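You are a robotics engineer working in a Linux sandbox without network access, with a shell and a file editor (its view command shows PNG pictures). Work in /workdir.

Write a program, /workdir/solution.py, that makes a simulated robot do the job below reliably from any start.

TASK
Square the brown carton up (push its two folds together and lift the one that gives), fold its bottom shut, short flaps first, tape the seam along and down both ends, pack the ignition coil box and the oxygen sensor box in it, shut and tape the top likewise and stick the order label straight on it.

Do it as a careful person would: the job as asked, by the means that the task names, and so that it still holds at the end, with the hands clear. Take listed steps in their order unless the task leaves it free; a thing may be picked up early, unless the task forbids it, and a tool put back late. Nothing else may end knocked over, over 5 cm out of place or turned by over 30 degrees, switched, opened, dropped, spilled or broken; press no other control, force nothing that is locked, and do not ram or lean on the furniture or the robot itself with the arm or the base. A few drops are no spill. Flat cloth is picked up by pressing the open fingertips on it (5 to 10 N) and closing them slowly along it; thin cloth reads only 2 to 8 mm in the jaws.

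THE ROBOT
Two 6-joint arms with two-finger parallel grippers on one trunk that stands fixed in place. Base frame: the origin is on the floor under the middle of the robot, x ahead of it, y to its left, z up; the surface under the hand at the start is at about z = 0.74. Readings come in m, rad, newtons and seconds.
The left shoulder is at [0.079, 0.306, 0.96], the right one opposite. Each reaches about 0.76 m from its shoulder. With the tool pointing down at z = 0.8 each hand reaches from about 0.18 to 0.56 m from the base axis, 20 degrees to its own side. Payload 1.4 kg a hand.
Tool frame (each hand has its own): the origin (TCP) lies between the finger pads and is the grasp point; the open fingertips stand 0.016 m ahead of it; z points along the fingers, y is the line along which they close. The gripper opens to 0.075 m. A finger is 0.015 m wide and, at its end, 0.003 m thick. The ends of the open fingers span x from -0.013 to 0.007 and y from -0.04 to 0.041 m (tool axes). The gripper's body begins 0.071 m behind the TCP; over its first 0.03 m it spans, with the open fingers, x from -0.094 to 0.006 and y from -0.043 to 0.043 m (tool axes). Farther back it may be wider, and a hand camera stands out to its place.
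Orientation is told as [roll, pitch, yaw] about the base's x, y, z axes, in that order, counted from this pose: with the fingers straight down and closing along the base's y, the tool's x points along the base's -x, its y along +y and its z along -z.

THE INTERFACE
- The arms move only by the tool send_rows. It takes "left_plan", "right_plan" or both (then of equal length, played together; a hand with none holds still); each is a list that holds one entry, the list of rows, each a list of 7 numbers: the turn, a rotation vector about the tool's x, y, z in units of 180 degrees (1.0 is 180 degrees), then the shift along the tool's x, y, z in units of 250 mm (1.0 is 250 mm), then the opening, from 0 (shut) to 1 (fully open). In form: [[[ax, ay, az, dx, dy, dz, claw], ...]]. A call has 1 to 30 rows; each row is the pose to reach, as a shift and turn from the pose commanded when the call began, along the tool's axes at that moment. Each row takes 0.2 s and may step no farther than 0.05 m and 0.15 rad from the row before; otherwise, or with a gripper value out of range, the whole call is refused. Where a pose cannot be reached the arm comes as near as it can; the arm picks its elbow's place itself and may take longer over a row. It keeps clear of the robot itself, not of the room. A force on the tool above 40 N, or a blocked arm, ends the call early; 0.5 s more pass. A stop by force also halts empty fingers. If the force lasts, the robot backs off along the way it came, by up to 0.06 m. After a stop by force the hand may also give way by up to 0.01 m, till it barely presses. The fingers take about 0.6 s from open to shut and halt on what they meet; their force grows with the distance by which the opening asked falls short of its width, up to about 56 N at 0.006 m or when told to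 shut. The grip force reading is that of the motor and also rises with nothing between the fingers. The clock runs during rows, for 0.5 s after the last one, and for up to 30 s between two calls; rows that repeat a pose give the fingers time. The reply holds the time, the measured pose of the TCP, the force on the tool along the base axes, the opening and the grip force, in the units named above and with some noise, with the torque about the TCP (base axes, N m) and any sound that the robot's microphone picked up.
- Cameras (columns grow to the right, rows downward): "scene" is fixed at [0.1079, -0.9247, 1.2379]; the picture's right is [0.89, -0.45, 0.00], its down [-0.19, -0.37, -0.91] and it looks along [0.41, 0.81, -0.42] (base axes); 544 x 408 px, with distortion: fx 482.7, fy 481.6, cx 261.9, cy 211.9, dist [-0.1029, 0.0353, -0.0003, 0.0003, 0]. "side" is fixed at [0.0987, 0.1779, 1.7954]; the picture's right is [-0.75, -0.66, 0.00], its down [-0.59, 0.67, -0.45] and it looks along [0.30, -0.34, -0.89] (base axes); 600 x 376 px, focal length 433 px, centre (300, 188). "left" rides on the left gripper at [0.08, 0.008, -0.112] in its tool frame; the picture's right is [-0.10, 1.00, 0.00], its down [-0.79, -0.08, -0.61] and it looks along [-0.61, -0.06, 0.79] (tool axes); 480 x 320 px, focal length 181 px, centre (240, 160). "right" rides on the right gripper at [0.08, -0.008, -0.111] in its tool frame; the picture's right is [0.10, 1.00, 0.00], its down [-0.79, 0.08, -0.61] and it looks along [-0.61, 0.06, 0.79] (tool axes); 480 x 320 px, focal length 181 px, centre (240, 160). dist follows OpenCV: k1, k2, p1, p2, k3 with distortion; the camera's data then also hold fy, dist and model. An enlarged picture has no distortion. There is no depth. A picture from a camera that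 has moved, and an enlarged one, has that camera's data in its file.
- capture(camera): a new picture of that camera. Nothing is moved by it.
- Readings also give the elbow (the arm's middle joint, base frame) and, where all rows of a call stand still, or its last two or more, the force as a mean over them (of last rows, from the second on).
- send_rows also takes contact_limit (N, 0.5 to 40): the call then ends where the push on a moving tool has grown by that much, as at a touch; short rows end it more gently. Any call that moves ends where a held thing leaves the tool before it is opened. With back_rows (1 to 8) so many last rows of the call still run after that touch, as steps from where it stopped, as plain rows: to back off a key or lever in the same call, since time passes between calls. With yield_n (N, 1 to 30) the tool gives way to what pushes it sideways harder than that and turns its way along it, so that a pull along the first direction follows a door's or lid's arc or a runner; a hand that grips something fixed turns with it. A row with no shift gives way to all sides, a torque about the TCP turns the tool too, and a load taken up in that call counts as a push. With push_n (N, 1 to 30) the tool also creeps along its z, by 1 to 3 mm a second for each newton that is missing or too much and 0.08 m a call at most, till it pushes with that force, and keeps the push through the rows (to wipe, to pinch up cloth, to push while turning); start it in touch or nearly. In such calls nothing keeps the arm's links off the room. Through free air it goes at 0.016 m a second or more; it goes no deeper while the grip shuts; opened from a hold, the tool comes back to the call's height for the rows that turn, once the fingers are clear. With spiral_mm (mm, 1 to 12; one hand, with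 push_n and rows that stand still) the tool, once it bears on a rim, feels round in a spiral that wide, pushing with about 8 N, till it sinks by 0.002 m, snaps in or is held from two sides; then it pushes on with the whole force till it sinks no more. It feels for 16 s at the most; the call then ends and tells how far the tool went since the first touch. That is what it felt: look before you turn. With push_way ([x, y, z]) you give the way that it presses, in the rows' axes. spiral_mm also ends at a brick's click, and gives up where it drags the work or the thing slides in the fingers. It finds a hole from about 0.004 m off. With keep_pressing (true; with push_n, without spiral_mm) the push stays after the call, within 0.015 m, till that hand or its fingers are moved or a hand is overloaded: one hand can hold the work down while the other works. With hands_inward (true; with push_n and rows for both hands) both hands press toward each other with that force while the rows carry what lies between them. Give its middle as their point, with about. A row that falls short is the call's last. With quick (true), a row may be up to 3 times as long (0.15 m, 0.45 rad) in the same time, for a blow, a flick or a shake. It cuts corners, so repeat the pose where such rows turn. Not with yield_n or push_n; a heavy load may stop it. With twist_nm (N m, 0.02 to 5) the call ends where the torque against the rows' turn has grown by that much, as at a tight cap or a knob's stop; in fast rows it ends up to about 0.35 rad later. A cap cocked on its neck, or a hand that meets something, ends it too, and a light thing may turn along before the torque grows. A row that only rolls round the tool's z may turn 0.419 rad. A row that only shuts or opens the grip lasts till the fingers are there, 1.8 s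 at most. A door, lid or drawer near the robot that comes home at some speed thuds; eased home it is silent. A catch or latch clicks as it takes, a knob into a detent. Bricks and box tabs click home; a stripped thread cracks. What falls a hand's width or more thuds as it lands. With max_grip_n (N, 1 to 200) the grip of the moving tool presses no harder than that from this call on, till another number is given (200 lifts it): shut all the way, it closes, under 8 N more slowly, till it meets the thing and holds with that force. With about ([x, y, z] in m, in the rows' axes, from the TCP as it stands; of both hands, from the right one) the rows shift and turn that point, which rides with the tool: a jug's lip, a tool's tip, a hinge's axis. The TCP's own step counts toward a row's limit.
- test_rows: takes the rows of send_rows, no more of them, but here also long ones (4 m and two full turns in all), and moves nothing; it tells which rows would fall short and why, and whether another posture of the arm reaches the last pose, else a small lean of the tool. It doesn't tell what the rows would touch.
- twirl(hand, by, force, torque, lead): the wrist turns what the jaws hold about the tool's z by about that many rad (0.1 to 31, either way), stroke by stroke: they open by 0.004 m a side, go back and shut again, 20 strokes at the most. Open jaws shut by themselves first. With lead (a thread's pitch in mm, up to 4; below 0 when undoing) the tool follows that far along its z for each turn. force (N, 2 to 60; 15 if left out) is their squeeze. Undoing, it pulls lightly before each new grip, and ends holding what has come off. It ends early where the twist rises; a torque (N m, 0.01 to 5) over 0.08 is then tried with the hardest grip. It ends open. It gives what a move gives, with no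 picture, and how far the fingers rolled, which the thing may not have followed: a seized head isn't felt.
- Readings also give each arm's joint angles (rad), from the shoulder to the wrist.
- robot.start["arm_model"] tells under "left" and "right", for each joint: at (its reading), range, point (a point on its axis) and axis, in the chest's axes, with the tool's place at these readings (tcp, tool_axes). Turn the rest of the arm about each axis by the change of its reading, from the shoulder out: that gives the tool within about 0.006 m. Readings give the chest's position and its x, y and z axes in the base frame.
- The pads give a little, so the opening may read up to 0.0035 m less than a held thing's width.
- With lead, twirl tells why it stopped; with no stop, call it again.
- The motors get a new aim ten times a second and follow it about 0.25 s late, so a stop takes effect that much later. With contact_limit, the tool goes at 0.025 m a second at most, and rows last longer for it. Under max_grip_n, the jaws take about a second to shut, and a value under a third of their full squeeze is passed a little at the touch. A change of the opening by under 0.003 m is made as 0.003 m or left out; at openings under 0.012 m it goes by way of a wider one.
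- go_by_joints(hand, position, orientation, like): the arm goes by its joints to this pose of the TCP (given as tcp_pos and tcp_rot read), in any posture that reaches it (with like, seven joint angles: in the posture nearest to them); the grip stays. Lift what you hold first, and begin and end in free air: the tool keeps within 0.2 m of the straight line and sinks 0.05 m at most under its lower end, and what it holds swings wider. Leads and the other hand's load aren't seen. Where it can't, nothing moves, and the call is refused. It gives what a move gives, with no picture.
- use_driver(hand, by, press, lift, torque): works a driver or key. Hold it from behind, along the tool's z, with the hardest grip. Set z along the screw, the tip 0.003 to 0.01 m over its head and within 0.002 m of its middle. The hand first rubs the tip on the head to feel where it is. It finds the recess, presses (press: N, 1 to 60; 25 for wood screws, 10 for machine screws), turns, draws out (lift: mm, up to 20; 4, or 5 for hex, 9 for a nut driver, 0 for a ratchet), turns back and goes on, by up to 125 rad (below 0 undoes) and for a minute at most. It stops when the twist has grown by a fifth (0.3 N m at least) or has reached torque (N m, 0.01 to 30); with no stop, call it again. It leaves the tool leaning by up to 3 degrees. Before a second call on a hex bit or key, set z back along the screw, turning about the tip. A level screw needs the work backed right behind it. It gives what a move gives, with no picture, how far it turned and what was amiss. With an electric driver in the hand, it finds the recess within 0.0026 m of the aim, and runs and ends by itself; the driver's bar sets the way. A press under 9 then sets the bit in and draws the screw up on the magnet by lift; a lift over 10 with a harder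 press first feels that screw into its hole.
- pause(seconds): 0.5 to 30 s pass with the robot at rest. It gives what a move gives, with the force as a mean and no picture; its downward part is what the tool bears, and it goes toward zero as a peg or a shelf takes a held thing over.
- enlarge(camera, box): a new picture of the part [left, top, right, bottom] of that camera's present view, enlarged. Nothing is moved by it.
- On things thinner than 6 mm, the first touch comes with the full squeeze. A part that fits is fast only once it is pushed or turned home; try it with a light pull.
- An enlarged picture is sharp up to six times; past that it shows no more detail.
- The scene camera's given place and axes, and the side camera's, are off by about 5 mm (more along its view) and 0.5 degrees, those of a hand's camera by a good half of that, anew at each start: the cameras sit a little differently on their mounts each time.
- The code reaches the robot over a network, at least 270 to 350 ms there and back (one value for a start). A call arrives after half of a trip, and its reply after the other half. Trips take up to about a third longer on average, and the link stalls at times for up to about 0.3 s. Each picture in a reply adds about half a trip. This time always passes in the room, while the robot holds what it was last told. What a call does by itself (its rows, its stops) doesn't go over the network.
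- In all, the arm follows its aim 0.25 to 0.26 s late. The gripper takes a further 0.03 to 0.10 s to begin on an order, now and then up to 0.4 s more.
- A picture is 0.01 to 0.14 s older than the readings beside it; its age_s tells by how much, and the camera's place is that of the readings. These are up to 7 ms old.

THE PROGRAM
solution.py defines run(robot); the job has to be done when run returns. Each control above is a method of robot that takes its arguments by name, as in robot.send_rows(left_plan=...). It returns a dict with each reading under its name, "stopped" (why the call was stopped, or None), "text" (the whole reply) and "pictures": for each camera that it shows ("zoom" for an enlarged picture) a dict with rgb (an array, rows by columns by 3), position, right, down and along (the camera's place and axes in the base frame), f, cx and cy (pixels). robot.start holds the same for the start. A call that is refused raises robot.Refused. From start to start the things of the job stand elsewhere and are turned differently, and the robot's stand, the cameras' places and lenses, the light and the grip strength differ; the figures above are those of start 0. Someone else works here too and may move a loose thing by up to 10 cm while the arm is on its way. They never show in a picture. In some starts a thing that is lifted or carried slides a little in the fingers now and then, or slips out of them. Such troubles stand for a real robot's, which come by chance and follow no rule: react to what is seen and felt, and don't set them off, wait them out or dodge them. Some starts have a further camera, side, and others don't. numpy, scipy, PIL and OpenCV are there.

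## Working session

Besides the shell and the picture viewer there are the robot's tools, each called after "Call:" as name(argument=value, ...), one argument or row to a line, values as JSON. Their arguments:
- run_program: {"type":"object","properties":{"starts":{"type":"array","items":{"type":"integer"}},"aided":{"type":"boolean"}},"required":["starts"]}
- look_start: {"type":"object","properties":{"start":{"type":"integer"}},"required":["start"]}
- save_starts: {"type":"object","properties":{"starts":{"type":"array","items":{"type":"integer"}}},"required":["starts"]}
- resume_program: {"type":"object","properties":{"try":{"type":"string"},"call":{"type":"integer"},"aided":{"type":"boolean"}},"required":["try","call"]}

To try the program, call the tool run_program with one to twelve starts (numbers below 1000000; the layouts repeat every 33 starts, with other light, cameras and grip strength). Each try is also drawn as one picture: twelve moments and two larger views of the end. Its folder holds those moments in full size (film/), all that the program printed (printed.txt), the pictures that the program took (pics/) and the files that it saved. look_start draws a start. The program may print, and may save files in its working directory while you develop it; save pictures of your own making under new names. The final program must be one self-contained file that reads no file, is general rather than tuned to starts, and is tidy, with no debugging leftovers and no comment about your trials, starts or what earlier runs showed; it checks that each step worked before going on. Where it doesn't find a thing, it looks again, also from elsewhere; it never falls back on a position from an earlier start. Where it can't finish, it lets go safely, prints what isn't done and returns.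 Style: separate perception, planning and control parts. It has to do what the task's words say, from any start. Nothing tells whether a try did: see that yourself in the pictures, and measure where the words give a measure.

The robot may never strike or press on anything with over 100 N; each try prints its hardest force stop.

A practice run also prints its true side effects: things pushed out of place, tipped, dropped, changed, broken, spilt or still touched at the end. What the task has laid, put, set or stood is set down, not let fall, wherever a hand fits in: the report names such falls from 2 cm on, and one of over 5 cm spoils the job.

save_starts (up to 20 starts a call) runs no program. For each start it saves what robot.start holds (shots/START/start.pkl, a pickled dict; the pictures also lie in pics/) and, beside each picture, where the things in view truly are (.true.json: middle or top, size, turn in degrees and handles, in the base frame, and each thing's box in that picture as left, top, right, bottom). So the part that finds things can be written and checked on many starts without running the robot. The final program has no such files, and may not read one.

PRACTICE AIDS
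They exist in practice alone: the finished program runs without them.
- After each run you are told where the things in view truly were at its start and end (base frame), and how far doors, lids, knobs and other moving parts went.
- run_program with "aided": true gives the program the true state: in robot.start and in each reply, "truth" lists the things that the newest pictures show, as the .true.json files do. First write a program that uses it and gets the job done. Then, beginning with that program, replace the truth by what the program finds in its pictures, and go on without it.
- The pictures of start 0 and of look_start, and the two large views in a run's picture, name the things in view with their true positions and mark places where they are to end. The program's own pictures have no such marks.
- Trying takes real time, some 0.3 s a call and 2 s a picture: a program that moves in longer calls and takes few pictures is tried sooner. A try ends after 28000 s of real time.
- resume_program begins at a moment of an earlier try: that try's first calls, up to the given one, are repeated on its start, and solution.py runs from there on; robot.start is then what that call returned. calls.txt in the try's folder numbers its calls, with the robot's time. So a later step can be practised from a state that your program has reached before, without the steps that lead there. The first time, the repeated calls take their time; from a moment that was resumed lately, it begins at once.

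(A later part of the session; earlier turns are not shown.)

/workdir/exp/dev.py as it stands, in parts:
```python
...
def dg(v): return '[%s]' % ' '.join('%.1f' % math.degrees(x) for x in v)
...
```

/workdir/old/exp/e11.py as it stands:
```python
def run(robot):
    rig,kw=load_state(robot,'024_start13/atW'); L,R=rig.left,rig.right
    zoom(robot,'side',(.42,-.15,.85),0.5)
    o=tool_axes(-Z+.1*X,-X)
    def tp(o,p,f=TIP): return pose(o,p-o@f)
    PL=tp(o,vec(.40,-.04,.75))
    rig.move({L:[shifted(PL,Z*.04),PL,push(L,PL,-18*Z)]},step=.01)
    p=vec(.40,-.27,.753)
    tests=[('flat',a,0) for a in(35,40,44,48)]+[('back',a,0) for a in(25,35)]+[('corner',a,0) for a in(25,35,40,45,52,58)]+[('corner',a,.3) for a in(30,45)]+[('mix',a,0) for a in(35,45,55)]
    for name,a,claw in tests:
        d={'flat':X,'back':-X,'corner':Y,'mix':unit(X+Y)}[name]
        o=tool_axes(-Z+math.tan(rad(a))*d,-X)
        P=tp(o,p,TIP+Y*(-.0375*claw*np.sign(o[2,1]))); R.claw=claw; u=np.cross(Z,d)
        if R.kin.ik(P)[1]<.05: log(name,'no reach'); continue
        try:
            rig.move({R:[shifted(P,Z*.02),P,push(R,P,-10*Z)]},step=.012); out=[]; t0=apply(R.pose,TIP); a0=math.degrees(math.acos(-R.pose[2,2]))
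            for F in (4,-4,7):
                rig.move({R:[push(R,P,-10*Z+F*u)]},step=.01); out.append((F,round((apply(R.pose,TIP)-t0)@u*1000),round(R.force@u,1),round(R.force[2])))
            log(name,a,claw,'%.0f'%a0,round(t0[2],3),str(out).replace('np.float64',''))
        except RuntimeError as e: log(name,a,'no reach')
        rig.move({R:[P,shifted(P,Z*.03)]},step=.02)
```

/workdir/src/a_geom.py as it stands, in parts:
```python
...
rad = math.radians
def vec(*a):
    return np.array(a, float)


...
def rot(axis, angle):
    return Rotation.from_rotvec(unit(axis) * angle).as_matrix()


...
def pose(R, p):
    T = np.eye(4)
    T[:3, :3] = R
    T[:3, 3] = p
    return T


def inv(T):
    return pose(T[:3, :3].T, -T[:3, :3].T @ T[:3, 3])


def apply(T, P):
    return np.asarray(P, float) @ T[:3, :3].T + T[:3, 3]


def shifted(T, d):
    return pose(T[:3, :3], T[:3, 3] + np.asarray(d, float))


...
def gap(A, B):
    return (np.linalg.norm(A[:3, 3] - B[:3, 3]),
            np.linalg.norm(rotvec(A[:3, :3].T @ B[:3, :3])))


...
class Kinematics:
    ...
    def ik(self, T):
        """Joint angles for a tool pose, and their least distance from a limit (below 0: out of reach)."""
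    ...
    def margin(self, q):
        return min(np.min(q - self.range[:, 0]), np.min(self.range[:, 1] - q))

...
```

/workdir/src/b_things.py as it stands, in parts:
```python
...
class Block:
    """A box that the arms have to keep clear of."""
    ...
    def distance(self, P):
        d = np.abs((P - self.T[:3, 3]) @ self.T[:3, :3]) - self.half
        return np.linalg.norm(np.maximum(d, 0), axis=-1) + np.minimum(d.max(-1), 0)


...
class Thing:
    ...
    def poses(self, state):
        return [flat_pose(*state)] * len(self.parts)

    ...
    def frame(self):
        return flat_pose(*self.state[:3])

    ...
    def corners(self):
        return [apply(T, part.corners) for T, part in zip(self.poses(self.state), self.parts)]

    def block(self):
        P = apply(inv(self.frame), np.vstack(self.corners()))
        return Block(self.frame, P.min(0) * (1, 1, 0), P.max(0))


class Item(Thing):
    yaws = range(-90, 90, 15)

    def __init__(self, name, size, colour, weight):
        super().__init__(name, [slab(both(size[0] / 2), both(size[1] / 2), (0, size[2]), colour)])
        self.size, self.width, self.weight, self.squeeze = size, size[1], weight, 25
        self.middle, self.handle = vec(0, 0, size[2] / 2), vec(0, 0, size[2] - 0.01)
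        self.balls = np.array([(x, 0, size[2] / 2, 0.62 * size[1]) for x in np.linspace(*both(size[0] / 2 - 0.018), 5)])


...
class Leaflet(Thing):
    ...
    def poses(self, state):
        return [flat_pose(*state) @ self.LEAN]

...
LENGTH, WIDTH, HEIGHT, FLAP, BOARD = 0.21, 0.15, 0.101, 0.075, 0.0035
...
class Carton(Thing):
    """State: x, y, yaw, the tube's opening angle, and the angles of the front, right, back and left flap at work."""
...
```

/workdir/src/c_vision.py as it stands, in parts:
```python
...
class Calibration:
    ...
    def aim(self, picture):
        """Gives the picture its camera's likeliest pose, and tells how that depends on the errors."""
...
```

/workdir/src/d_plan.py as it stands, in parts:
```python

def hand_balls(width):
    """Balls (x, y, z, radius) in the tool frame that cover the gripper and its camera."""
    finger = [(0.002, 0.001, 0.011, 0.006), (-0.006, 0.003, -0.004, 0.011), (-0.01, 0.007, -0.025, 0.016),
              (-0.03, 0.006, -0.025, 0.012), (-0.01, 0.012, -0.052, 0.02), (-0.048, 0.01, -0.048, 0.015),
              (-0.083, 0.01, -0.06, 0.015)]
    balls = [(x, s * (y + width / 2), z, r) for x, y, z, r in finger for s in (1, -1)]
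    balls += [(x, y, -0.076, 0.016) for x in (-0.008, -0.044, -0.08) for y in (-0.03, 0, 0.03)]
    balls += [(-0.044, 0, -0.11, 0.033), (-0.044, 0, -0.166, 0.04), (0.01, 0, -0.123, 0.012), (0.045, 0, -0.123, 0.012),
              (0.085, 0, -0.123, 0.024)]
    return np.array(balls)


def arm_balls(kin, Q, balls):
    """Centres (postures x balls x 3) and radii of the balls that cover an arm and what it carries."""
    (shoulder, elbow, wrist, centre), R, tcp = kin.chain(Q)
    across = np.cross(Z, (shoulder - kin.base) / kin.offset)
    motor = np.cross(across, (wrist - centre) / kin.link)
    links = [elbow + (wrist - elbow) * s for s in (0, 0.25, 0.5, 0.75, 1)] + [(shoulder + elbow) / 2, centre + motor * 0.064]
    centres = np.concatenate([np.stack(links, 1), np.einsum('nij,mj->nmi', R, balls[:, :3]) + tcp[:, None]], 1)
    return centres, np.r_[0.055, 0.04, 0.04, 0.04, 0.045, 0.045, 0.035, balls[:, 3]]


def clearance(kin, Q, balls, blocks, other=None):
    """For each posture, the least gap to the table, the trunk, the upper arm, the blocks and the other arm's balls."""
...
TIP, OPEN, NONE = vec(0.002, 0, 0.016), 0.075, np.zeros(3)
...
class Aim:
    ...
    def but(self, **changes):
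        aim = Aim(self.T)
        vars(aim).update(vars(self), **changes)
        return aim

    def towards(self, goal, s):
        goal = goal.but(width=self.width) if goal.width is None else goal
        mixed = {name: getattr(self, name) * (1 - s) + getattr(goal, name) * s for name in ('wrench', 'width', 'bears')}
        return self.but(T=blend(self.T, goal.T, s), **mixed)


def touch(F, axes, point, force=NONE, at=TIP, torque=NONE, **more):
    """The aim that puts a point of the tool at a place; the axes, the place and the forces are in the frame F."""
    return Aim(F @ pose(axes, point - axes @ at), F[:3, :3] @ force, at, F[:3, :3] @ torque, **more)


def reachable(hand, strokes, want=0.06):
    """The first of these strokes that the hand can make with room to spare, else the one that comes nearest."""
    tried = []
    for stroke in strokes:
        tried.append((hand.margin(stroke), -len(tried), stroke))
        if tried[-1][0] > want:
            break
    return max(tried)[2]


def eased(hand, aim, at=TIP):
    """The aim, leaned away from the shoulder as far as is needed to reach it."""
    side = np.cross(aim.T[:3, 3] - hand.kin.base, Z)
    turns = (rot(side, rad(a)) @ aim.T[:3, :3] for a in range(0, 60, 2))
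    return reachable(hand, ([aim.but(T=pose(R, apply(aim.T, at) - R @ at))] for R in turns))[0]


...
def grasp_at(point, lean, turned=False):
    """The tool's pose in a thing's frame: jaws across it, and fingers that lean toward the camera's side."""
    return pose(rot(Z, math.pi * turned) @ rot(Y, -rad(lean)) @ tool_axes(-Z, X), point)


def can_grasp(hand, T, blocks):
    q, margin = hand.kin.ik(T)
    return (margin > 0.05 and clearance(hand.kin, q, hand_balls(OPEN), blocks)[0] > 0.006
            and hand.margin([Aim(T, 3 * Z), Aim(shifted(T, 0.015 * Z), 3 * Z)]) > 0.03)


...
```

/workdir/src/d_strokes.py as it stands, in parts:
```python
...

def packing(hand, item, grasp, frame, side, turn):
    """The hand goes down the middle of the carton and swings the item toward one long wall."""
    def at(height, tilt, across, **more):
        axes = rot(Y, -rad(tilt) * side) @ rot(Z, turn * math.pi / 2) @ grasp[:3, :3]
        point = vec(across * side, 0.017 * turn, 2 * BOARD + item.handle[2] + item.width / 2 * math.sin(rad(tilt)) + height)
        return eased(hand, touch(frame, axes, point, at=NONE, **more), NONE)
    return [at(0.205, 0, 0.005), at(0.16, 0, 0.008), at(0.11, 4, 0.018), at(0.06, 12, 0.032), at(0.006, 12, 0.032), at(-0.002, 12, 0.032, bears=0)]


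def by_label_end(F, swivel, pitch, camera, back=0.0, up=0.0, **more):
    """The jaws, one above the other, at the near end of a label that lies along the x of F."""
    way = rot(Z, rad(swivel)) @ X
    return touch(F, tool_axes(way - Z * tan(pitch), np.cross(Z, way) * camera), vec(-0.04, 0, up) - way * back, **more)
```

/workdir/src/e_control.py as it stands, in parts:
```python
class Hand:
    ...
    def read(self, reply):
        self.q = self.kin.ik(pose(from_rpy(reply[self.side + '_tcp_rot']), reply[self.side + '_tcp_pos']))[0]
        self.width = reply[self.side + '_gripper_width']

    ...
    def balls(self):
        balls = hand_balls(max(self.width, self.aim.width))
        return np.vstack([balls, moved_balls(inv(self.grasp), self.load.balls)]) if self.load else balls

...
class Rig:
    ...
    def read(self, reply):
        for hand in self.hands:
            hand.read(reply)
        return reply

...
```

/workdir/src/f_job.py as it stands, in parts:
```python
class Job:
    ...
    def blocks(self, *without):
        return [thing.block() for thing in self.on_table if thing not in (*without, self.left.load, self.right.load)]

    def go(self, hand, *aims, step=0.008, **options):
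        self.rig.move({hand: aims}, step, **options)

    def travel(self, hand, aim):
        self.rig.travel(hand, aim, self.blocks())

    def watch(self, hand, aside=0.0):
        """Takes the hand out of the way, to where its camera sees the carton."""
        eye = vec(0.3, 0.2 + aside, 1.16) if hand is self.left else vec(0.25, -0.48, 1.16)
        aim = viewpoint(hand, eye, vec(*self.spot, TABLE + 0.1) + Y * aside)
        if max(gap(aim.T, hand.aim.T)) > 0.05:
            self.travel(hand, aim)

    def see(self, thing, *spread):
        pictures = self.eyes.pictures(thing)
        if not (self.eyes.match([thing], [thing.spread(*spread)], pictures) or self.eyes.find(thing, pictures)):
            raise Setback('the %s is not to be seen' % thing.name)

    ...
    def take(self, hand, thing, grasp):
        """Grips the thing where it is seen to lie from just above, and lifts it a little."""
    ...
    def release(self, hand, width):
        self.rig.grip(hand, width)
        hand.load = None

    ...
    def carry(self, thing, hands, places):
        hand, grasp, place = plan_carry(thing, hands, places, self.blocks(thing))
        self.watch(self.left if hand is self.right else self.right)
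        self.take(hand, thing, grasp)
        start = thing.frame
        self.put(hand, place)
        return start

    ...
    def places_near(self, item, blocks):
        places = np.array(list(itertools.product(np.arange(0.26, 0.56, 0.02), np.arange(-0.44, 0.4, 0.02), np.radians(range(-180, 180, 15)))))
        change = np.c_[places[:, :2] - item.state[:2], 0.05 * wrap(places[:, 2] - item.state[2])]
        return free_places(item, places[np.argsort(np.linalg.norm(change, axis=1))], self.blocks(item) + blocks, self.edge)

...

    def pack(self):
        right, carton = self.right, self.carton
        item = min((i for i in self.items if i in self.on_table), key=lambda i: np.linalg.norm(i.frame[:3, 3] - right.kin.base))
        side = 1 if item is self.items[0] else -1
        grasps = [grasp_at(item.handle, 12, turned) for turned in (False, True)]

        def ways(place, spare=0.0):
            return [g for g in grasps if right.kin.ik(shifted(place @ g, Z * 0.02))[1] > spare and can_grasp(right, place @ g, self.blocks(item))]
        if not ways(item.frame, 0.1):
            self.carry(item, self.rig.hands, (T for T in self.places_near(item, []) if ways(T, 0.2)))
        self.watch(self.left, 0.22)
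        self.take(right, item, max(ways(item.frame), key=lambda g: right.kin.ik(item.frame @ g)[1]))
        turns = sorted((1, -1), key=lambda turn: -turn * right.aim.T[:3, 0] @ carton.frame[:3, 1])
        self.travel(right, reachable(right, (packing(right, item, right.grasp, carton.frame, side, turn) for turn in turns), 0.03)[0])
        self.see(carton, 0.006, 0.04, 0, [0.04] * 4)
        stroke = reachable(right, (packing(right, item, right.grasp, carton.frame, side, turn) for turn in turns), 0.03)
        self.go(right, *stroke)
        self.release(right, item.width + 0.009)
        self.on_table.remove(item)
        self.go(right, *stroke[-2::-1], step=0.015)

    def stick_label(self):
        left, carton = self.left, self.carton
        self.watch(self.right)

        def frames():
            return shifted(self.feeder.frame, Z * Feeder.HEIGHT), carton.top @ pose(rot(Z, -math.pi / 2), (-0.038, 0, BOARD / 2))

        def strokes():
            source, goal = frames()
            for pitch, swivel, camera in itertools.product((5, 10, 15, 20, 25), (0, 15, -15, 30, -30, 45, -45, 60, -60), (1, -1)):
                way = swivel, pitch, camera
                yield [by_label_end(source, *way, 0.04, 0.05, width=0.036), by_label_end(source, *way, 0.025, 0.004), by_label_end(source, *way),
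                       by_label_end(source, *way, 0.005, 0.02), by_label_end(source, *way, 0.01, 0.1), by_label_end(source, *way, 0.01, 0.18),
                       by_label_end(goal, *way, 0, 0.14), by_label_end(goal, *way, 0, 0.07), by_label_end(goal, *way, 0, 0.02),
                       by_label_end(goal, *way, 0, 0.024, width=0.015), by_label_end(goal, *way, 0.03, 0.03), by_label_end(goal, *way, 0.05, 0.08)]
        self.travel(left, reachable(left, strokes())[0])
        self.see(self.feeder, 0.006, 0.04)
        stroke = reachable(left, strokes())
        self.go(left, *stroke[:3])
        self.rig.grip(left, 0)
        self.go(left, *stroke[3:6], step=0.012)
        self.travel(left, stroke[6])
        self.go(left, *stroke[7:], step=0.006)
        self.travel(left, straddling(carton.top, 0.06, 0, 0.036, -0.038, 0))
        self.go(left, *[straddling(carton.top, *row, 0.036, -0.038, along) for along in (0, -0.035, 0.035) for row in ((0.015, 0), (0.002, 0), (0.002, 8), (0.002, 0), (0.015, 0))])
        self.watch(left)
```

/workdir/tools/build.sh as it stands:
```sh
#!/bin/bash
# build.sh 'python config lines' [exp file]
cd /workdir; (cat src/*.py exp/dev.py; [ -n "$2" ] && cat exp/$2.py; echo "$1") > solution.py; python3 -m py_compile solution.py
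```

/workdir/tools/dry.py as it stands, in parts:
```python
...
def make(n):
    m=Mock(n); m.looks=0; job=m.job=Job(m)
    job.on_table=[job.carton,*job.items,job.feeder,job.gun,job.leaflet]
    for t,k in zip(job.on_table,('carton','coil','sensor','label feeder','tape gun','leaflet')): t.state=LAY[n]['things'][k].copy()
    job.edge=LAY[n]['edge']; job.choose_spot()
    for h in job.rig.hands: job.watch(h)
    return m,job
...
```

View /workdir/runs/058_start13/film.png

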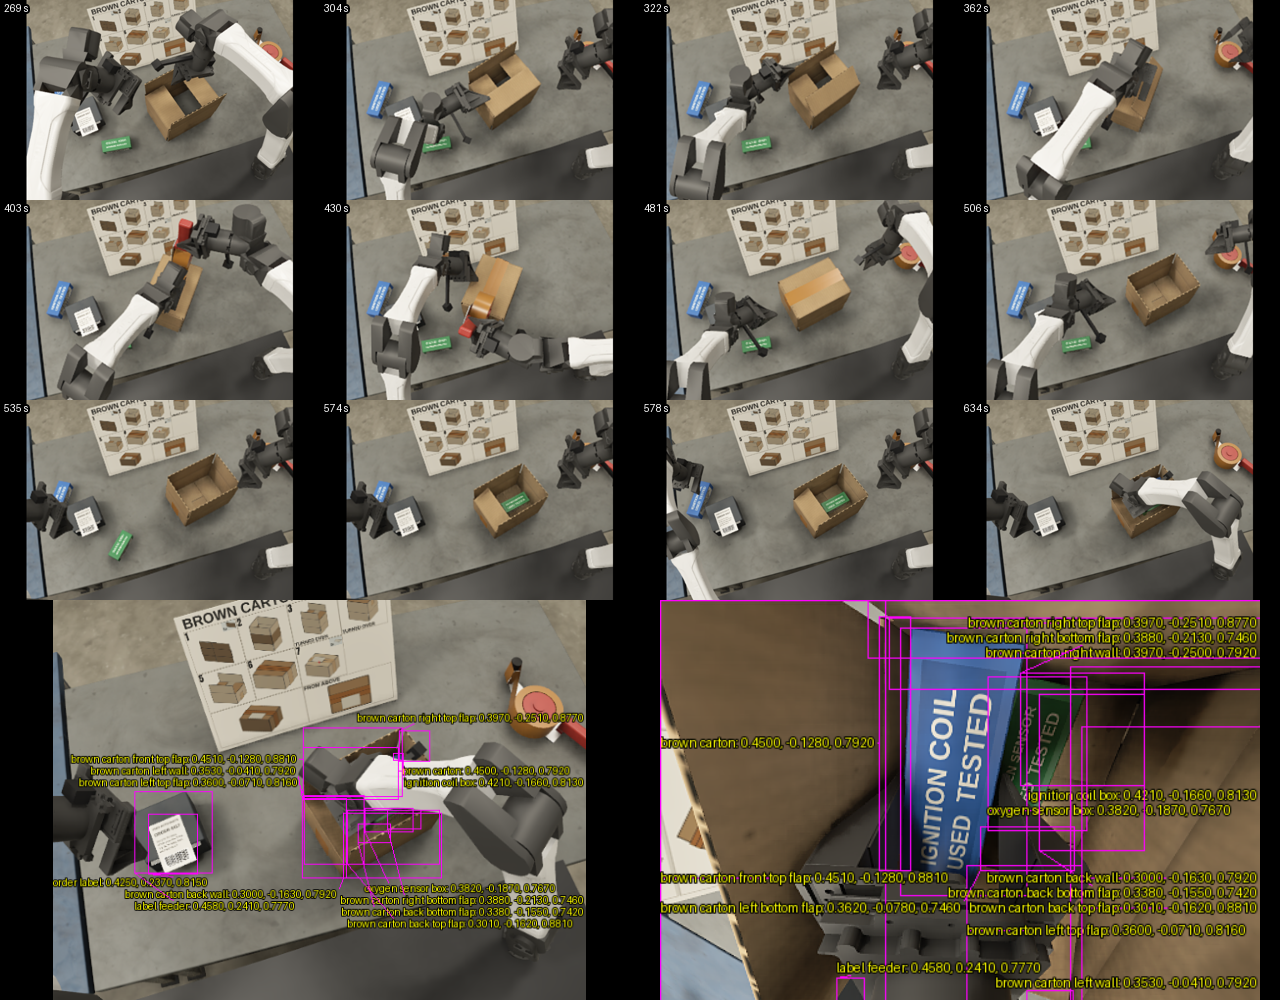

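```bash
cd /workdir && cat tools/dry.py tools/lib.py tools/dry_extra.py tools/dryall.sh; python3 - <<'E'
import pickle,numpy as np
L=pickle.load(open('/workdir/tools/layouts.pkl','rb'))
print(type(L), list(L.items())[0] if isinstance(L,dict) else L[0])
E
```

```text
"""kinematic dry run of the job on the saved layouts: dry.py [-v] [-from k] STARTS"""
exec(open('/workdir/tools/lib.py').read())
import traceback
LAY=pickle.load(open('/workdir/tools/layouts.pkl','rb'))
LAY[0]['things']['tape gun']=vec(.587,-.612,0); LAY[15]['things']['tape gun']=vec(.533,-.565,-.1)
class Mock:
    class Refused(Exception): pass
    def __init__(s,n):
        s.start=start(n); s.t=0; s.calls=0
        s.T={h:pose(from_rpy(s.start[h+'_tcp_rot']),s.start[h+'_tcp_pos']) for h in K}
    def rep(s):
        s.calls+=1; r=dict(stopped=None,text='')
        for h in s.job.rig.hands:
            T=h.kin.fk(h.wanted); r[h.side+'_tcp_pos']=T[:3,3]; r[h.side+'_tcp_rot']=to_rpy(T[:3,:3]); r[h.side+'_gripper_width']=max(s.w.get(h.side,.075),s.held)
        return r
    w={}; held=.003
    def send_rows(s,**k):
        for h in K:
            if h+'_plan' in k:
                rows=k[h+'_plan'][0]; T0=s.T[h]; assert len(rows)<=30
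                for r in rows:
                    T=T0@pose(from_rotvec(np.array(r[:3])*np.pi),np.array(r[3:6])*.25); d,a=gap(T,s.T[h]); assert d<=0.05 and a<=0.15,(d,a); s.T[h]=T; s.w[h]=r[6]*.075
        s.t+=.2*len(rows)+.9; return s.rep()
    def go_by_joints(s,**k): return s.rep()
    def pause(s,seconds): s.t+=seconds; return s.rep()
STAT={}
def note(k,v): STAT[k]=min(STAT.get(k,9),v)
_play=Rig.play
def play(self,plans,**o):
    job=self.robot.job; n=len(next(iter(plans.values()))); B={}; mine={}
    for h in self.hands:
        Q=np.array([h.kin.ik(a.T)[0] for a in plans.get(h,[h.aim]*n)]); B[h]=arm_balls(h.kin,Q,h.balls())
        if h in plans:
            c=h.side[0]; M=[h.posture(a) for a in plans[h]]; mine['m'+c]=min(m[2] for m in M)
            bl=job.blocks(job.carton,*([TAKING] if TAKING else []))
            if bl: mine['obst'+c]=min((b.distance(B[h][0])-B[h][1]).min() for b in bl)
            global TABLE; TABLE=0; mine['body'+c]=clearance(h.kin,np.array([m[1] for m in M]),hand_balls(h.width),[]).min(); TABLE=.74
            mine['cam'+c]=(B[h][0][:,[*range(7),30,31,34],2]-B[h][1][[*range(7),30,31,34]]).min()-TABLE
            if sys._getframe(1).f_code.co_name=='travel' and job.on_table and n>8: mine['cart'+c]=(job.carton.block().distance(B[h][0])-B[h][1])[2:-4].min()
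    (P,a),(S,b)=B.values(); mine['arms']=(np.linalg.norm(P[:,:,None]-S[:,None],axis=3)-a[:,None]-b).min()
    for k,v in mine.items(): note(k,v)
    if VERB and bad(mine):
        f=[x for x in traceback.extract_stack() if 'f_job' in x.filename and x.name not in('go','travel')][-1]; print('       line',f.lineno,f.line[:70],bad(mine))
    return _play(self,plans,**o)
Rig.play=play
def bad(d): return ' '.join('%s=%.3f'%(k,v) for k,v in d.items() if v<(.03 if k[0]=='m' else .008))
TAKING=None
for nm in ('take','put'):
    def wrapf(f,nm=nm):
        def g(self,hand,*a):
            global TAKING; TAKING=a[0] if nm=='take' else hand.load; self.rig.robot.held=TAKING.width
            try: return f(self,hand,*a)
            finally: TAKING=None; self.rig.robot.held=.003
        return g
    setattr(Job,nm,wrapf(getattr(Job,nm)))
def see(self,*a,**k): self.rig.robot.looks+=1
Job.see=see
if os.path.exists('/workdir/tools/dry_extra.py'): exec(open('/workdir/tools/dry_extra.py').read())
def make(n):
    m=Mock(n); m.looks=0; job=m.job=Job(m)
    job.on_table=[job.carton,*job.items,job.feeder,job.gun,job.leaflet]
    for t,k in zip(job.on_table,('carton','coil','sensor','label feeder','tape gun','leaflet')): t.state=LAY[n]['things'][k].copy()
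    job.edge=LAY[n]['edge']; job.choose_spot()
    for h in job.rig.hands: job.watch(h)
    return m,job
args=sys.argv[1:]; VERB='-v' in args; args=[a for a in args if a!='-v']; upto=99
if args and args[0]=='-to': upto=int(args[1]); args=args[2:]
if __name__=='__main__':
  for n in map(int,args):
    t0=time.time(); m,job=make(n); out=[]
    for i,(name,f,*a) in list(enumerate(job.steps()))[1:upto+1]:
        STAT.clear(); t1=time.time()
        try: f(*a)
        except Setback as e:
            x=[x for x in traceback.extract_tb(e.__traceback__) if 'f_job' in x.filename and x.name not in('go','travel')][-1]
            out.append('%d %s FAIL %s line %d'%(i,f.__name__,e,x.lineno)); break
        if bad(STAT) or time.time()-t1>8: out.append('%d %s %s (%.0fs)'%(i,f.__name__,bad(STAT),time.time()-t1))
    print(n,round(job.spot[0],3),getattr(m,'hops',''),'%d calls %d looks %.0f s cpu %.0f |'%(m.calls,m.looks,m.t,time.time()-t0),' | '.join(out),flush=True)
import sys,time,os; sys.path.insert(0,'/workdir/tools')
from util import *
for _f in sorted(glob.glob('/workdir/src/*.py'))+['/workdir/exp/dev.py']: exec(compile(open(_f).read(),_f,'exec'))
log=print
_s=start(5); K={h:Kinematics(_s['arm_model'][h],np.array(_s['chest position'])) for h in('left','right')}
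_carry=Job.carry
def carry(self,thing,*a):
    r=_carry(self,thing,*a); self.rig.robot.hops=getattr(self.rig.robot,'hops','')+thing.name[0]; return r
Job.carry=carry
#!/bin/bash
cd /workdir; export OMP_NUM_THREADS=1 OPENBLAS_NUM_THREADS=1
python3 tools/dry.py "$@" $(seq 0 16) > /tmp/d1.txt 2>&1 & python3 tools/dry.py "$@" $(seq 17 32) > /tmp/d2.txt 2>&1; wait; cat /tmp/d1.txt /tmp/d2.txt
<class 'dict'> (0, {'things': {'carton': array([ 4.29705999e-01, -3.12010262e-01,  6.85717041e-01,  3.49065948e-02,
       -3.70394181e-09,  8.83813004e-10,  7.04743873e-09, -1.11037201e-10]), 'coil': array([ 0.303     ,  0.005     , -1.46607657]), 'sensor': array([ 0.483     ,  0.004     , -2.02458193]), 'label feeder': array([0.647     , 0.011     , 0.27925268]), 'tape gun': array([ 0.65363078, -0.62632746,  2.67322465]), 'leaflet': array([ 0.7043201 , -0.28630897,  0.02509421])}, 'edge': array([[ 0.99980006, -0.019996  ,  0.        ,  0.232     ],
       [ 0.019996  ,  0.99980006,  0.        ,  0.        ],
       [ 0.        ,  0.        ,  1.        ,  0.74      ],
       [ 0.        ,  0.        ,  0.        ,  1.        ]])})
```

```bash
cd /workdir && ls runs/058_start13/ runs/058_start13/film | head -60; ls runs/056_start13/film
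```

```text
runs/058_start13/:
calls.txt
film
film.png
log.txt
m027.jpg
m027.pkl
m028.jpg
m028.pkl
m029.jpg
m029.pkl
m030.jpg
m030.pkl
m031.jpg
m031.pkl
m032.jpg
m032.pkl
m033.jpg
m033.pkl
pics
printed.txt
s13.pkl
s14.pkl
solution.py

runs/058_start13/film:
00_269s.png
01_304s.png
02_322s.png
03_362s.png
04_403s.png
05_430s.png
06_481s.png
07_506s.png
08_535s.png
09_574s.png
10_578s.png
11_634s.png
00_0s.png
01_30s.png
02_49s.png
03_71s.png
04_90s.png
05_99s.png
06_115s.png
07_134s.png
08_156s.png
09_203s.png
10_232s.png
11_270s.png
```

```bash
cd /workdir && python3 - <<'E'
p='src/d_plan.py'; s=open(p).read()
s=s.replace("+ [(shoulder + elbow) / 2, centre + motor * 0.064]","+ [(shoulder + elbow) / 2, centre + motor * 0.035, centre + motor * 0.072]")
s=s.replace("0.045, 0.045, 0.035, balls[:, 3]]","0.045, 0.045, 0.035, 0.036, balls[:, 3]]")
open(p,'w').write(s)
p='src/b_things.py'; s=open(p).read()
s=s.replace('''    def block(self):
        P = apply(inv(self.frame)''','''    def part_blocks(self):
        return [Block(T, part.corners.min(0), part.corners.max(0)) for T, part in zip(self.poses(self.state), self.parts)]

    def block(self):
        P = apply(inv(self.frame)''')
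open(p,'w').write(s)
E
sed -i 's/\[\*range(7),30,31,34\]/[*range(8),31,32,35]/g' tools/dry.py
cat > /tmp/pk.py <<'E'
exec(open('/workdir/tools/lib.py').read())
kin=K['right']; print(kin.link, kin.tool)
c=Carton(); c.stance=2; c.state=vec(.415,-.21,rad(12),rad(90),0,0,0,0)
B=c.part_blocks()[:8]
names=['elbow','f1','f2','f3','wrist','up','mot1','mot2']+['fing%d'%(i//2) for i in range(14)]+['rail']*9+['cyl','cen','st1','st2','cam']
for it in (Item('coil',(0.15,0.052,0.045),'blue',2.5),Item('sens',(0.11,0.045,0.04),'g',1)):
  for side in (1,-1):
   for turn in (1,-1):
    for sink in (.01,.003):
     res=[]
     for lean in (0,4,8,12,16):
      for tilt in (0,4,8,12):
       for across in (0.03,):
        for along in (-.005,0,.005,.01,.015,.02,.025):
            axes=rot(Y,-rad(tilt)*side)@rot(Z,turn*math.pi/2)@grasp_at(NONE,lean)[:3,:3]
            T=c.frame@pose(axes,vec(across*side,along*turn,.007+it.size[2]-sink+it.width/2*math.sin(rad(tilt))))
            q,m=kin.ik(T); P,r=arm_balls(kin,q[None],hand_balls(it.width+.009))
            d=np.min([b.distance(P[0])-r for b in B],0)
            res.append((round(d.min(),4),names[d.argmin()],lean,tilt,along,round(m,2)))
     print(it.name,side,turn,sink,sorted(res)[::-1][:2])
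E
python3 /tmp/pk.py 2>&1 | sed 's/np.float64//g'
```

```text
0.07398682684423122 [ 0.044 -0.     0.166]
coil 1 1 0.01 [((-0.0058), 'fing4', 0, 12, 0, (0.57)), ((-0.0058), 'fing4', 0, 12, -0.005, (0.58))]
coil 1 1 0.003 [((-0.0058), 'fing4', 0, 12, 0, (0.57)), ((-0.0058), 'fing4', 0, 12, -0.005, (0.58))]
coil 1 -1 0.01 [((-0.0058), 'fing4', 0, 12, 0, (0.65)), ((-0.0058), 'fing4', 0, 12, -0.005, (0.66))]
coil 1 -1 0.003 [((-0.0058), 'fing4', 0, 12, 0, (0.65)), ((-0.0058), 'fing4', 0, 12, -0.005, (0.66))]
coil -1 1 0.01 [((-0.011), 'mot2', 0, 8, -0.005, (0.58)), ((-0.0111), 'mot2', 0, 8, 0.005, (0.56))]
coil -1 1 0.003 [((-0.0098), 'fing4', 0, 8, 0.005, (0.56)), ((-0.0098), 'fing4', 0, 8, 0, (0.57))]
coil -1 -1 0.01 [((-0.0105), 'mot2', 0, 8, -0.005, (0.66)), ((-0.0106), 'mot2', 0, 8, 0, (0.65))]
coil -1 -1 0.003 [((-0.0098), 'fing4', 0, 8, 0.005, (0.63)), ((-0.0098), 'fing4', 0, 8, 0, (0.65))]
sens 1 1 0.01 [((-0.0023), 'fing4', 0, 12, -0.005, (0.58)), ((-0.0025), 'fing4', 4, 12, 0.005, (0.59))]
sens 1 1 0.003 [((-0.0023), 'fing4', 0, 12, -0.005, (0.58)), ((-0.0025), 'fing4', 4, 12, 0.005, (0.59))]
sens 1 -1 0.01 [((-0.0023), 'fing4', 0, 12, -0.005, (0.66)), ((-0.0025), 'fing4', 4, 12, 0.005, (0.66))]
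sens 1 -1 0.003 [((-0.0023), 'fing4', 0, 12, -0.005, (0.66)), ((-0.0025), 'fing4', 4, 12, 0.005, (0.66))]
sens -1 1 0.01 [((-0.0103), 'fing4', 4, 4, 0.015, (0.56)), ((-0.0103), 'fing4', 4, 4, 0.01, (0.58))]
sens -1 1 0.003 [((-0.0096), 'mot2', 0, 8, -0.005, (0.58)), ((-0.0097), 'mot2', 0, 8, 0.005, (0.56))]
sens -1 -1 0.01 [((-0.0103), 'fing4', 4, 4, 0.015, (0.65)), ((-0.0103), 'fing4', 4, 4, 0.01, (0.66))]
sens -1 -1 0.003 [((-0.0092), 'mot2', 0, 8, -0.005, (0.66)), ((-0.0093), 'mot2', 0, 8, 0, (0.65))]
```

```bash
cd /workdir && python3 - <<'E'
p='src/d_plan.py'; s=open(p).read()
a=s.index('def reachable('); b=s.index('def eased(')
s=s[:a]+'''def reachable(hand, strokes, want=0.06, blocks=None):
    """The first of these strokes that the hand can make with room to spare, else the one that comes nearest.

    With blocks given, all of the arm but its fingers has to stay clear of them.
    """
    tried = []
    for stroke in strokes:
        room = hand.margin(stroke) / want
        if blocks is not None and room > 0:
            gaps = clearance(hand.kin, [hand.kin.ik(aim.T)[0] for aim in stroke], hand_balls(0)[FINGER_BALLS:], blocks)
            room = min(room, math.exp(gaps.min() / 0.015 - 1))
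        tried.append((room, -len(tried), stroke))
        if room > 1:
            break
    return max(tried)[2]


'''+s[b:]
s=s.replace('''

def hand_balls(width):''','''

FINGER_BALLS = 14


def hand_balls(width):''',1)
open(p,'w').write(s)
p='src/d_strokes.py'; s=open(p).read()
a=s.index('def packing('); b=s.index('def by_label_end(')
s=s[:a]+'''def packing(hand, item, frame, first, camera):
    """The first item is set against the far wall, the second beside it; camera is the sign of the camera's end."""
    tilt, entry, across = (22, 0.014, 0.058 - item.width / 2) if first else (6, -0.008, item.width / 2 - 0.041)
    axes = rot(Y, -rad(tilt)) @ rot(Z, camera * math.pi / 2) @ grasp_at(NONE, Item.LEAN)[:3, :3]
    floor = 2 * BOARD + item.handle[2] * math.cos(rad(tilt)) + item.width / 2 * math.sin(rad(tilt))
    return [eased(hand, touch(frame, axes, vec(x, 0.015 * camera, floor + height), at=NONE), NONE)
            for x, height in ((entry, 0.2), (entry, 0.16), (entry, 0.12), (across, 0.06), (across, 0.002))]


'''+s[b:]
open(p,'w').write(s)
p='src/b_things.py'; s=open(p).read()
s=s.replace('''class Item(Thing):
    yaws''','''class Item(Thing):
    LEAN = 10
    yaws''').replace("vec(0, 0, size[2] - 0.01)","vec(0, 0, size[2] - 0.006)")
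open(p,'w').write(s)
p='src/f_job.py'; s=open(p).read()
a=s.index('    def pack('); b=s.index('    def stick_label(')
s=s[:a]+'''    def pack(self):
        right, carton = self.right, self.carton
        items = [item for item in self.items if item in self.on_table]
        item = min(items, key=lambda i: np.linalg.norm(i.frame[:3, 3] - right.kin.base))
        grasps = [grasp_at(item.handle, Item.LEAN, turned) for turned in (False, True)]

        def ways(place, spare=0.0):
            return [g for g in grasps if right.kin.ik(shifted(place @ g, Z * 0.02))[1] > spare and can_grasp(right, place @ g, self.blocks(item))]

        def stroke():
            ends = sorted((1, -1), key=lambda end: -end * right.aim.T[:3, 0] @ carton.frame[:3, 1])
            return reachable(right, (packing(right, item, carton.frame, len(items) == 2, end) for end in ends), blocks=carton.part_blocks())
        if not ways(item.frame, 0.1):
            self.carry(item, self.rig.hands, (T for T in self.places_near(item, []) if ways(T, 0.2)))
        self.watch(self.left, 0.22)
        self.take(right, item, max(ways(item.frame), key=lambda g: right.kin.ik(item.frame @ g)[1]))
        self.travel(right, stroke()[0])
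        self.see(carton, 0.006, 0.04, 0, [0.04] * 4)
        down = stroke()
        self.go(right, *down, rest=2)
        self.release(right, item.width + 0.009)
        self.on_table.remove(item)
        self.go(right, *down[-2::-1], step=0.012)

'''+s[b:]
open(p,'w').write(s)
E
cat > /tmp/pk.py <<'E'
import sys; sys.argv=sys.argv[:1]
exec(open('/workdir/tools/dry.py').read())
m,job=make(13); R=job.right; kin=R.kin
c=Carton(); c.stance=2
names=['elbow','f1','f2','f3','wrist','up','mot1','mot2']+['fing%d'%(i//2) for i in range(14)]+['rail']*9+['cyl','cen','st1','st2','cam']
for st in ((.415,-.21,12),(.44,-.21,12),(.41,-.21,20)):
  c.state=vec(st[0],st[1],rad(st[2]),rad(90),0,0,0,0); B=c.part_blocks()[:8]
  for it in job.items:
    for first in (1,0):
      for cam in (1,-1):
        S=packing(R,it,c.frame,first,cam); S=[a.but(width=0).towards(b,s) for a,b in zip(S,S[1:]) for s in (.3,.6,1)]
        Q=np.array([kin.ik(a.T)[0] for a in S]); P,r=arm_balls(kin,Q,hand_balls(it.width))
        d=np.min([b.distance(P)-r for b in B],0).min(0); o=np.argsort(d)[:4]
        print(st,it.name[:6],first,cam,round(R.margin(S),2),' '.join('%s=%.0f'%(names[i],1000*d[i]) for i in o), dg([gap(S[0].T,S[-1].T)[1]]))
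E
python3 /tmp/pk.py
```

```text
(0.415, -0.21, 12) igniti 1 1 0.61 cam=4 fing2=5 fing1=6 fing4=6 [0.0]
(0.415, -0.21, 12) igniti 1 -1 0.65 cam=4 fing2=5 fing1=6 fing4=6 [0.0]
(0.415, -0.21, 12) igniti 0 1 0.33 fing4=-3 fing6=5 fing5=5 cam=6 [0.0]
(0.415, -0.21, 12) igniti 0 -1 0.3 fing4=-3 fing6=5 fing5=5 cam=6 [0.0]
(0.415, -0.21, 12) oxygen 1 1 0.61 cam=4 fing2=5 fing1=6 fing4=6 [0.0]
(0.415, -0.21, 12) oxygen 1 -1 0.68 cam=4 fing2=5 fing1=6 fing4=6 [0.0]
(0.415, -0.21, 12) oxygen 0 1 0.35 fing4=-3 rail=3 rail=4 rail=4 [0.0]
(0.415, -0.21, 12) oxygen 0 -1 0.33 fing4=-3 rail=3 rail=4 rail=4 [0.0]
(0.44, -0.21, 12) igniti 1 1 0.61 cam=4 fing2=5 fing1=6 fing4=6 [0.0]
(0.44, -0.21, 12) igniti 1 -1 0.64 cam=4 fing2=5 fing1=6 fing4=6 [0.0]
(0.44, -0.21, 12) igniti 0 1 0.29 fing4=-3 fing6=5 fing5=5 cam=6 [0.0]
(0.44, -0.21, 12) igniti 0 -1 0.28 fing4=-3 fing6=5 fing5=5 cam=6 [0.0]
(0.44, -0.21, 12) oxygen 1 1 0.61 cam=4 fing2=5 fing1=6 fing4=6 [0.0]
(0.44, -0.21, 12) oxygen 1 -1 0.66 cam=4 fing2=5 fing1=6 fing4=6 [0.0]
(0.44, -0.21, 12) oxygen 0 1 0.32 fing4=-3 rail=3 rail=4 rail=4 [0.0]
(0.44, -0.21, 12) oxygen 0 -1 0.3 fing4=-3 rail=3 rail=4 rail=4 [0.0]
(0.41, -0.21, 20) igniti 1 1 0.63 cam=4 fing2=5 fing1=6 fing4=6 [0.0]
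(0.41, -0.21, 20) igniti 1 -1 0.55 cam=4 fing2=5 fing1=6 fing4=6 [0.0]
(0.41, -0.21, 20) igniti 0 1 0.29 fing4=-3 fing6=5 fing5=5 cam=6 [0.0]
(0.41, -0.21, 20) igniti 0 -1 0.35 fing4=-3 fing6=5 fing5=5 cam=6 [0.0]
(0.41, -0.21, 20) oxygen 1 1 0.66 cam=4 fing2=5 fing1=6 fing4=6 [0.0]
(0.41, -0.21, 20) oxygen 1 -1 0.55 cam=4 fing2=5 fing1=6 fing4=6 [0.0]
(0.41, -0.21, 20) oxygen 0 1 0.31 fing4=-3 rail=3 rail=4 rail=4 [0.0]
(0.41, -0.21, 20) oxygen 0 -1 0.37 fing4=-3 rail=3 rail=4 rail=4 [0.0]
```

```bash
cd /workdir && tools/build.sh "RESUME=('057_start13',13); STOP=19" && echo ok
```

```text
ok
```

Call:
resume_program(
  try="057_start13",
  call=180,
  aided=true,
)

```text
start 13: the program ran to its end; ended at 830 s after 109 calls; force stops 0; side effects: none; picture: runs/059_start13/film.png
truly, at the start (base frame, m): brown carton middle [0.407, -0.147, 0.742], turned -106.0 degrees; ignition coil box middle [0.535, 0.071, 0.762], turned -91.0 degrees; brown carton inside top [0.364, -0.134, 0.818], turned -106.0 degrees; oxygen sensor box middle [0.316, 0.153, 0.76], turned 83.0 degrees; order label middle [0.425, 0.237, 0.815], turned -83.0 degrees; brown carton front bottom flap middle [0.322, -0.122, 0.742], turned to 0.0 degrees (shut 90.0, open 0.0); brown carton left bottom flap middle [0.334, -0.094, 0.748], turned to 0.0 degrees (shut 90.0, open 0.0); brown carton left wall middle [0.416, -0.118, 0.748], turned to 2.0 degrees (shut 90.0, open 0.0); brown carton back wall middle [0.365, -0.291, 0.751], turned to 178.0 degrees (shut 90.0, open 0.0); brown carton back bottom flap middle [0.28, -0.266, 0.751], turned to 0.0 degrees (shut 90.0, open 0.0); brown carton front top flap middle [0.492, -0.172, 0.742], turned to 0.0 degrees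 (shut 90.0, open 0.0); brown carton left top flap middle [0.497, -0.142, 0.748], turned to 0.0 degrees (shut 90.0, open 0.0); brown carton back top flap middle [0.45, -0.316, 0.751], turned to 0.0 degrees (shut 90.0, open 0.0); label feeder middle [0.458, 0.241, 0.777], turned -83.0 degrees; red tape gun middle [0.473, -0.476, 0.769], turned -15.0 degrees; leaflet middle [0.723, -0.099, 0.873], turned -89.0 degrees
truly, at the end (base frame, m): brown carton middle [0.469, -0.072, 0.792], turned -30.0 degrees; ignition coil box middle [0.441, -0.156, 0.77], turned -29.0 degrees; oxygen sensor box middle [0.466, -0.105, 0.767], turned -30.0 degrees; order label middle [0.425, 0.237, 0.815], turned -83.0 degrees; brown carton left top flap middle [0.37, -0.104, 0.848], turned to 76.9 degrees (shut 90.0, open 0.0); brown carton left wall middle [0.338, -0.085, 0.792], turned to 89.9 degrees (shut 90.0, open 0.0); brown carton front top flap middle [0.466, -0.076, 0.881], turned to 6.6 degrees (shut 90.0, open 0.0); brown carton back top flap middle [0.394, -0.201, 0.881], turned to 7.2 degrees (shut 90.0, open 0.0); brown carton left bottom flap middle [0.371, -0.104, 0.745], turned to 89.7 degrees (shut 90.0, open 0.0); brown carton front bottom flap middle [0.45, -0.105, 0.742], turned to 90.0 degrees (shut 90.0, open 0.0); brown carton back wall middle [0.392, -0.205, 0.792], turned to 90.1 degrees (shut 90.0, open 0.0); brown carton back bottom flap middle [0.411, -0.172, 0.742], turned to 90.0 degrees (shut 90.0, open 0.0); brown carton right top flap middle [0.491, -0.173, 0.848], turned to 76.7 degrees (shut 90.0, open 0.0); label feeder middle [0.458, 0.241, 0.777], turned -83.0 degrees; brown carton right bottom flap middle [0.49, -0.173, 0.745], turned to 89.7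 degrees (shut 90.0, open 0.0); brown carton right wall middle [0.523, -0.192, 0.792], turned to 89.9 degrees (shut 90.0, open 0.0)
truly, parts that move: brown carton front bottom flap turns from 90 (shut) to 0 (open) degrees: 0 at the start, 0 to 90.2 on the way, 90 at the end; brown carton left bottom flap turns from 90 (shut) to 0 (open) degrees: 0 at the start, 0 to 90 on the way, 89.7 at the end; brown carton left wall turns from 90 (shut) to 0 (open) degrees: 2 at the start, 2 to 89.9 on the way, 89.9 at the end; brown carton back wall turns from 90 (shut) to 0 (open) degrees: 178 at the start, 90.1 to 178 on the way, 90.1 at the end; brown carton back bottom flap turns from 90 (shut) to 0 (open) degrees: 0 at the start, 0 to 90.3 on the way, 90 at the end; brown carton front top flap turns from 90 (shut) to 0 (open) degrees: 0 at the start, 0 to 17.9 on the way, 6.6 at the end; brown carton left top flap turns from 90 (shut) to 0 (open) degrees: 0 at the start, 0 to 127.5 on the way, 76.9 at the end; brown carton back top flap turns from 90 (shut) to 0 (open) degrees: 0 at the start, -0.1 to 18.4 on the way, 7.2 at the end
```

```bash
cd /workdir && cat runs/059_start13/log.txt | grep -v -e take: -e put: -e watch: | cut -c1-180
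```

```text
STEP 13 pack the first box t=504 call=180 real=0
  m27 ok sensor [309 151] [-96.8] E[-7 -2] 0 t0 | le42/42 x1
    . 531 c189 release:1364 |l [299 141 751] e[-1 2 -1] F[-0 1 1] w74.9 C[480 -199 792] -79 t90 lw=89
  m28 ok sensor [303 142] [-45.1] E[-5 2] -0 t0 | ri46/46 sc15/15 x1
    . 556 c198 pack:1596 |r [425 -228 961] e[-4 -3 -8] F[-1 0 -0] w44.1 C[480 -199 792] -79 t90 lw=89
  m29 ok carton [401 -215] [11.6 90.0 1.9 0.6 -0.1 2.5] E[-4 0 0] 1 t90 lw=89 | le70/71 ri47/64 si47/53 x5
    . 564 c202 pack:1599 |r [445 -225 771] e[-0 0 0] F[1 -1 -1] w44.1 C[480 -199 792] -79 t90 lw=89
    . 566 c203 release:1364 |r [446 -225 772] e[0 1 1] F[0 1 1] w54.2 C[480 -199 792] -79 t90 lw=89
    . 570 c204 pack:1602 |r [424 -231 968] e[-1 -1 -1] F[-1 -0 -2] w54.2 C[480 -199 792] -79 t90 lw=89
STEP 14 pack the second box t=570 call=204 real=136
  m30 ok coil [567 334] [-30.2] E[-5 2] -0 t0 | le50/50 ri6/15 sc12/21 x2 > le50/50 sc12/21 x2
    . 596 c215 release:1364 |l [459 59 755] e[-2 -1 -2] F[-0 0 0] w74.9 C[480 -199 792] -79 t90 lw=89
  m31 ok coil [459 61] [-29.9] E[-4 2] 0 t0 | le12/18 ri49/49 x2
    . 619 c224 pack:1596 |r [388 -237 964] e[-10 -2 -5] F[2 1 -2] w51.1 C[480 -199 792] -79 t90 lw=89
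  m32 ok carton [401 -214] [11.6 90.0 1.3 0.4 0.3 3.2] E[-4 1 0] 1 t90 lw=89 | le70/74 ri47/61 si45/49 x3
    . 627 c228 pack:1599 |r [396 -236 771] e[4 -0 -0] F[0 -0 -2] w51.1 C[480 -199 792] -79 t90 lw=89
    . 629 c229 release:1364 |r [396 -239 772] e[4 -2 1] F[-1 -0 -0] w61.2 C[480 -199 792] -79 t90 lw=89
    . 633 c230 pack:1602 |r [404 -237 968] e[5 -2 -1] F[0 -0 -0] w61.2 C[479 -199 792] -79 t90 lw=89
STEP 15 fold the right top flap t=633 call=230 real=268
    . 638 c232 fold_short:1477 |r [432 -340 961] e[5 -1 -0] F[0 0 -0] w0.0 C[479 -199 792] -79 t90 lw=89
  m33 ok carton [400 -214] [11.3 90.9 1.6 0.1 -0.3 3.6] E[-5 1 0] 0 t90 lw=89 | le59/62 ri34/34 sc53/54 x1
    . 648 c237 fold_short:1481 |r [408 -277 810] e[-3 -4 2] F[-2 1 7] w0.0 C[479 -199 792] -79 t90 lw=89 rt=127
    . 650 c238 fold_short:1485 |r [408 -278 810] e[-3 -5 10] F[-2 0 9] w0.0 C[479 -199 792] -79 t90 lw=89 rt=127
    . 651 c239 fold_short:1485 |r [408 -278 809] e[-3 -5 17] F[-2 4 14] w0.0 C[479 -199 792] -79 t90 lw=89 rt=127
    . 652 c240 fold_short:1485 |r [408 -278 809] e[-3 -5 24] F[-2 2 18] w0.0 C[479 -199 792] -79 t90 lw=89 rt=127
    . 687 c242 fold_short:1487 |r [407 -268 941] e[-2 0 1] F[-2 -1 -1] w0.0 C[480 -199 792] -79 t90 lw=89 rt=77
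  m34 ok carton [400 -214] [11.3 91.2 1.1 77.3 0.1 3.8] E[-5 2 0] 0 t90 lw=89 rt=77 | le62/65 ri74/74 sc46/47 x1
STEP 16 fold the left top flap t=687 call=245 real=400
    . 697 c247 fold_short:1477 |r [375 -89 961] e[-3 -0 -1] F[0 1 0] w0.0 C[480 -199 792] -79 t90 lw=89 rt=77
  m35 ok carton [400 -214] [11.2 91.1 1.0 77.2 0.1 3.4] E[-5 2 0] 0 t90 lw=89 rt=77 | le57/59 ri40/40 sc58/59 x1
    . 708 c252 fold_short:1481 |r [389 -150 810] e[-2 5 3] F[0 -1 5] w0.0 C[480 -199 792] -79 t90 lw=89 rt=77 lt=127
    . 709 c253 fold_short:1485 |r [388 -150 810] e[-2 5 10] F[-1 -2 11] w0.0 C[480 -199 792] -79 t90 lw=89 rt=77 lt=127
    . 710 c254 fold_short:1485 |r [389 -150 810] e[-1 5 17] F[-1 -3 15] w0.0 C[480 -199 792] -79 t90 lw=89 rt=77 lt=127
    . 711 c255 fold_short:1485 |r [389 -150 809] e[-1 5 24] F[-1 -3 19] w0.0 C[480 -199 792] -79 t90 lw=89 rt=77 lt=128
    . 746 c257 fold_short:1487 |r [390 -160 941] e[-1 0 -0] F[2 1 -1] w0.0 C[480 -199 792] -79 t90 lw=89 rt=77 lt=77
  m36 ok carton [400 -215] [11.3 91.1 0.6 77.9 -0.2 75.2] E[-4 1 0] 0 t90 lw=89 rt=77 lt=77 | le60/62 ri73/73 sc56/57 x1
STEP 17 fold the front top flap t=746 call=260 real=542
    . 757 c262 fold_long:1509 |l [300 -88 905] e[3 1 -3] F[0 0 0] w74.9 C[480 -199 792] -79 t90 lw=89 rt=77 lt=77
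  m37 ok carton [401 -214] [11.4 91.0 0.9 77.9 0.3 76.8] E[-4 2 0] 0 t90 lw=89 rt=77 lt=77 | le63/63 ri65/78 sc75/76 x2
    . 760 c266 fold_long:1512 |l [312 -157 911] e[1 -1 3] F[-1 3 0] w74.9 C[480 -199 792] -79 t90 lw=89 rt=77 lt=77
    . 763 c267 grip_board:1469 |l [312 -157 909] e[1 -1 1] F[-1 2 2] w2.3 C[480 -199 792] -79 t90 lw=89 rt=77 lt=77
    . 769 c268 fold_long:1514 |l [380 -84 912] e[2 -9 54] F[-5 2 16] w12.1 C[524 -148 792] -84 t90 lw=90 rt=78 bt=14 lt=78
    . 784 c270 fold_long:1516 |l [365 -89 915] e[4 -7 26] F[-0 -2 -1] w4.7 C[511 -137 793] -78 t90 lw=90 rt=80 bt=16 lt=80
    . 785 c271 fold_long:1517 |l [362 -87 909] e[1 -6 20] F[0 -2 2] w21.8 C[513 -137 792] -79 t90 lw=90 rt=77 bt=9 lt=77
    . 787 c272 fold_long:1518 |l [337 -15 889] e[-0 -0 -0] F[2 -1 -1] w21.8 C[509 -136 792] -83 t90 lw=90 rt=77 bt=7 lt=77
  m38 ok carton [430 -144] [7.6 90.3 47.8 89.1 0.8 90.3] E[-2 2 0] 1 t90 lw=90 rt=77 bt=7 lt=77 | le41/77 ri58/72 sc73/81 x2
STEP 18 fold the back top flap t=787 call=275 real=639
    . 796 c276 fold_long:1509 |l [487 12 903] e[-0 1 3] F[-2 -0 0] w74.9 C[509 -136 792] -83 t90 lw=90 rt=77 bt=7 lt=77
  m39 ok carton [428 -143] [7.4 90.2 48.1 82.5 0.8 88.1] E[-4 2 0] 0 t90 lw=90 rt=77 bt=7 lt=77 | le53/80 ri56/72 sc76/84 x2
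    . 800 c280 fold_long:1512 |l [493 -59 900] e[-2 0 0] F[-3 2 -0] w74.9 C[509 -136 792] -83 t90 lw=90 rt=77 bt=7 lt=77
    . 802 c281 grip_board:1469 |l [495 -60 902] e[0 -1 2] F[-2 1 1] w2.3 C[509 -136 792] -83 t90 lw=90 rt=77 bt=7 lt=77
    . 809 c282 fold_long:1514 |l [423 -64 911] e[14 -2 55] F[-3 6 18] w14.4 C[496 -102 792] -45 t90 lw=90 ft=14 rt=78 bt=7 lt=78
    . 824 c284 fold_long:1516 |l [389 -49 915] e[11 -19 32] F[0 2 4] w4.3 C[469 -73 792] -30 t90 lw=90 ft=13 rt=78 bt=7 lt=78
    . 826 c285 fold_long:1517 |l [388 -39 905] e[9 -9 22] F[1 -0 2] w22.2 C[469 -73 792] -30 t90 lw=90 ft=7 rt=77 bt=7 lt=77
    . 828 c286 fold_long:1518 |l [326 13 886] e[3 -0 3] F[2 -2 -2] w22.2 C[469 -72 792] -30 t90 lw=90 ft=7 rt=77 bt=7 lt=77
  m40 ok carton [425 -136] [60.7 90.0 47.3 82.2 7.3 88.5] E[-5 2 0] 1 t90 lw=90 ft=7 rt=77 bt=7 lt=77 | le75/99 ri74/83 sc102/111 x1
FAILED Setback('the flap has sprung back') [('fold_long', 1524)]
```

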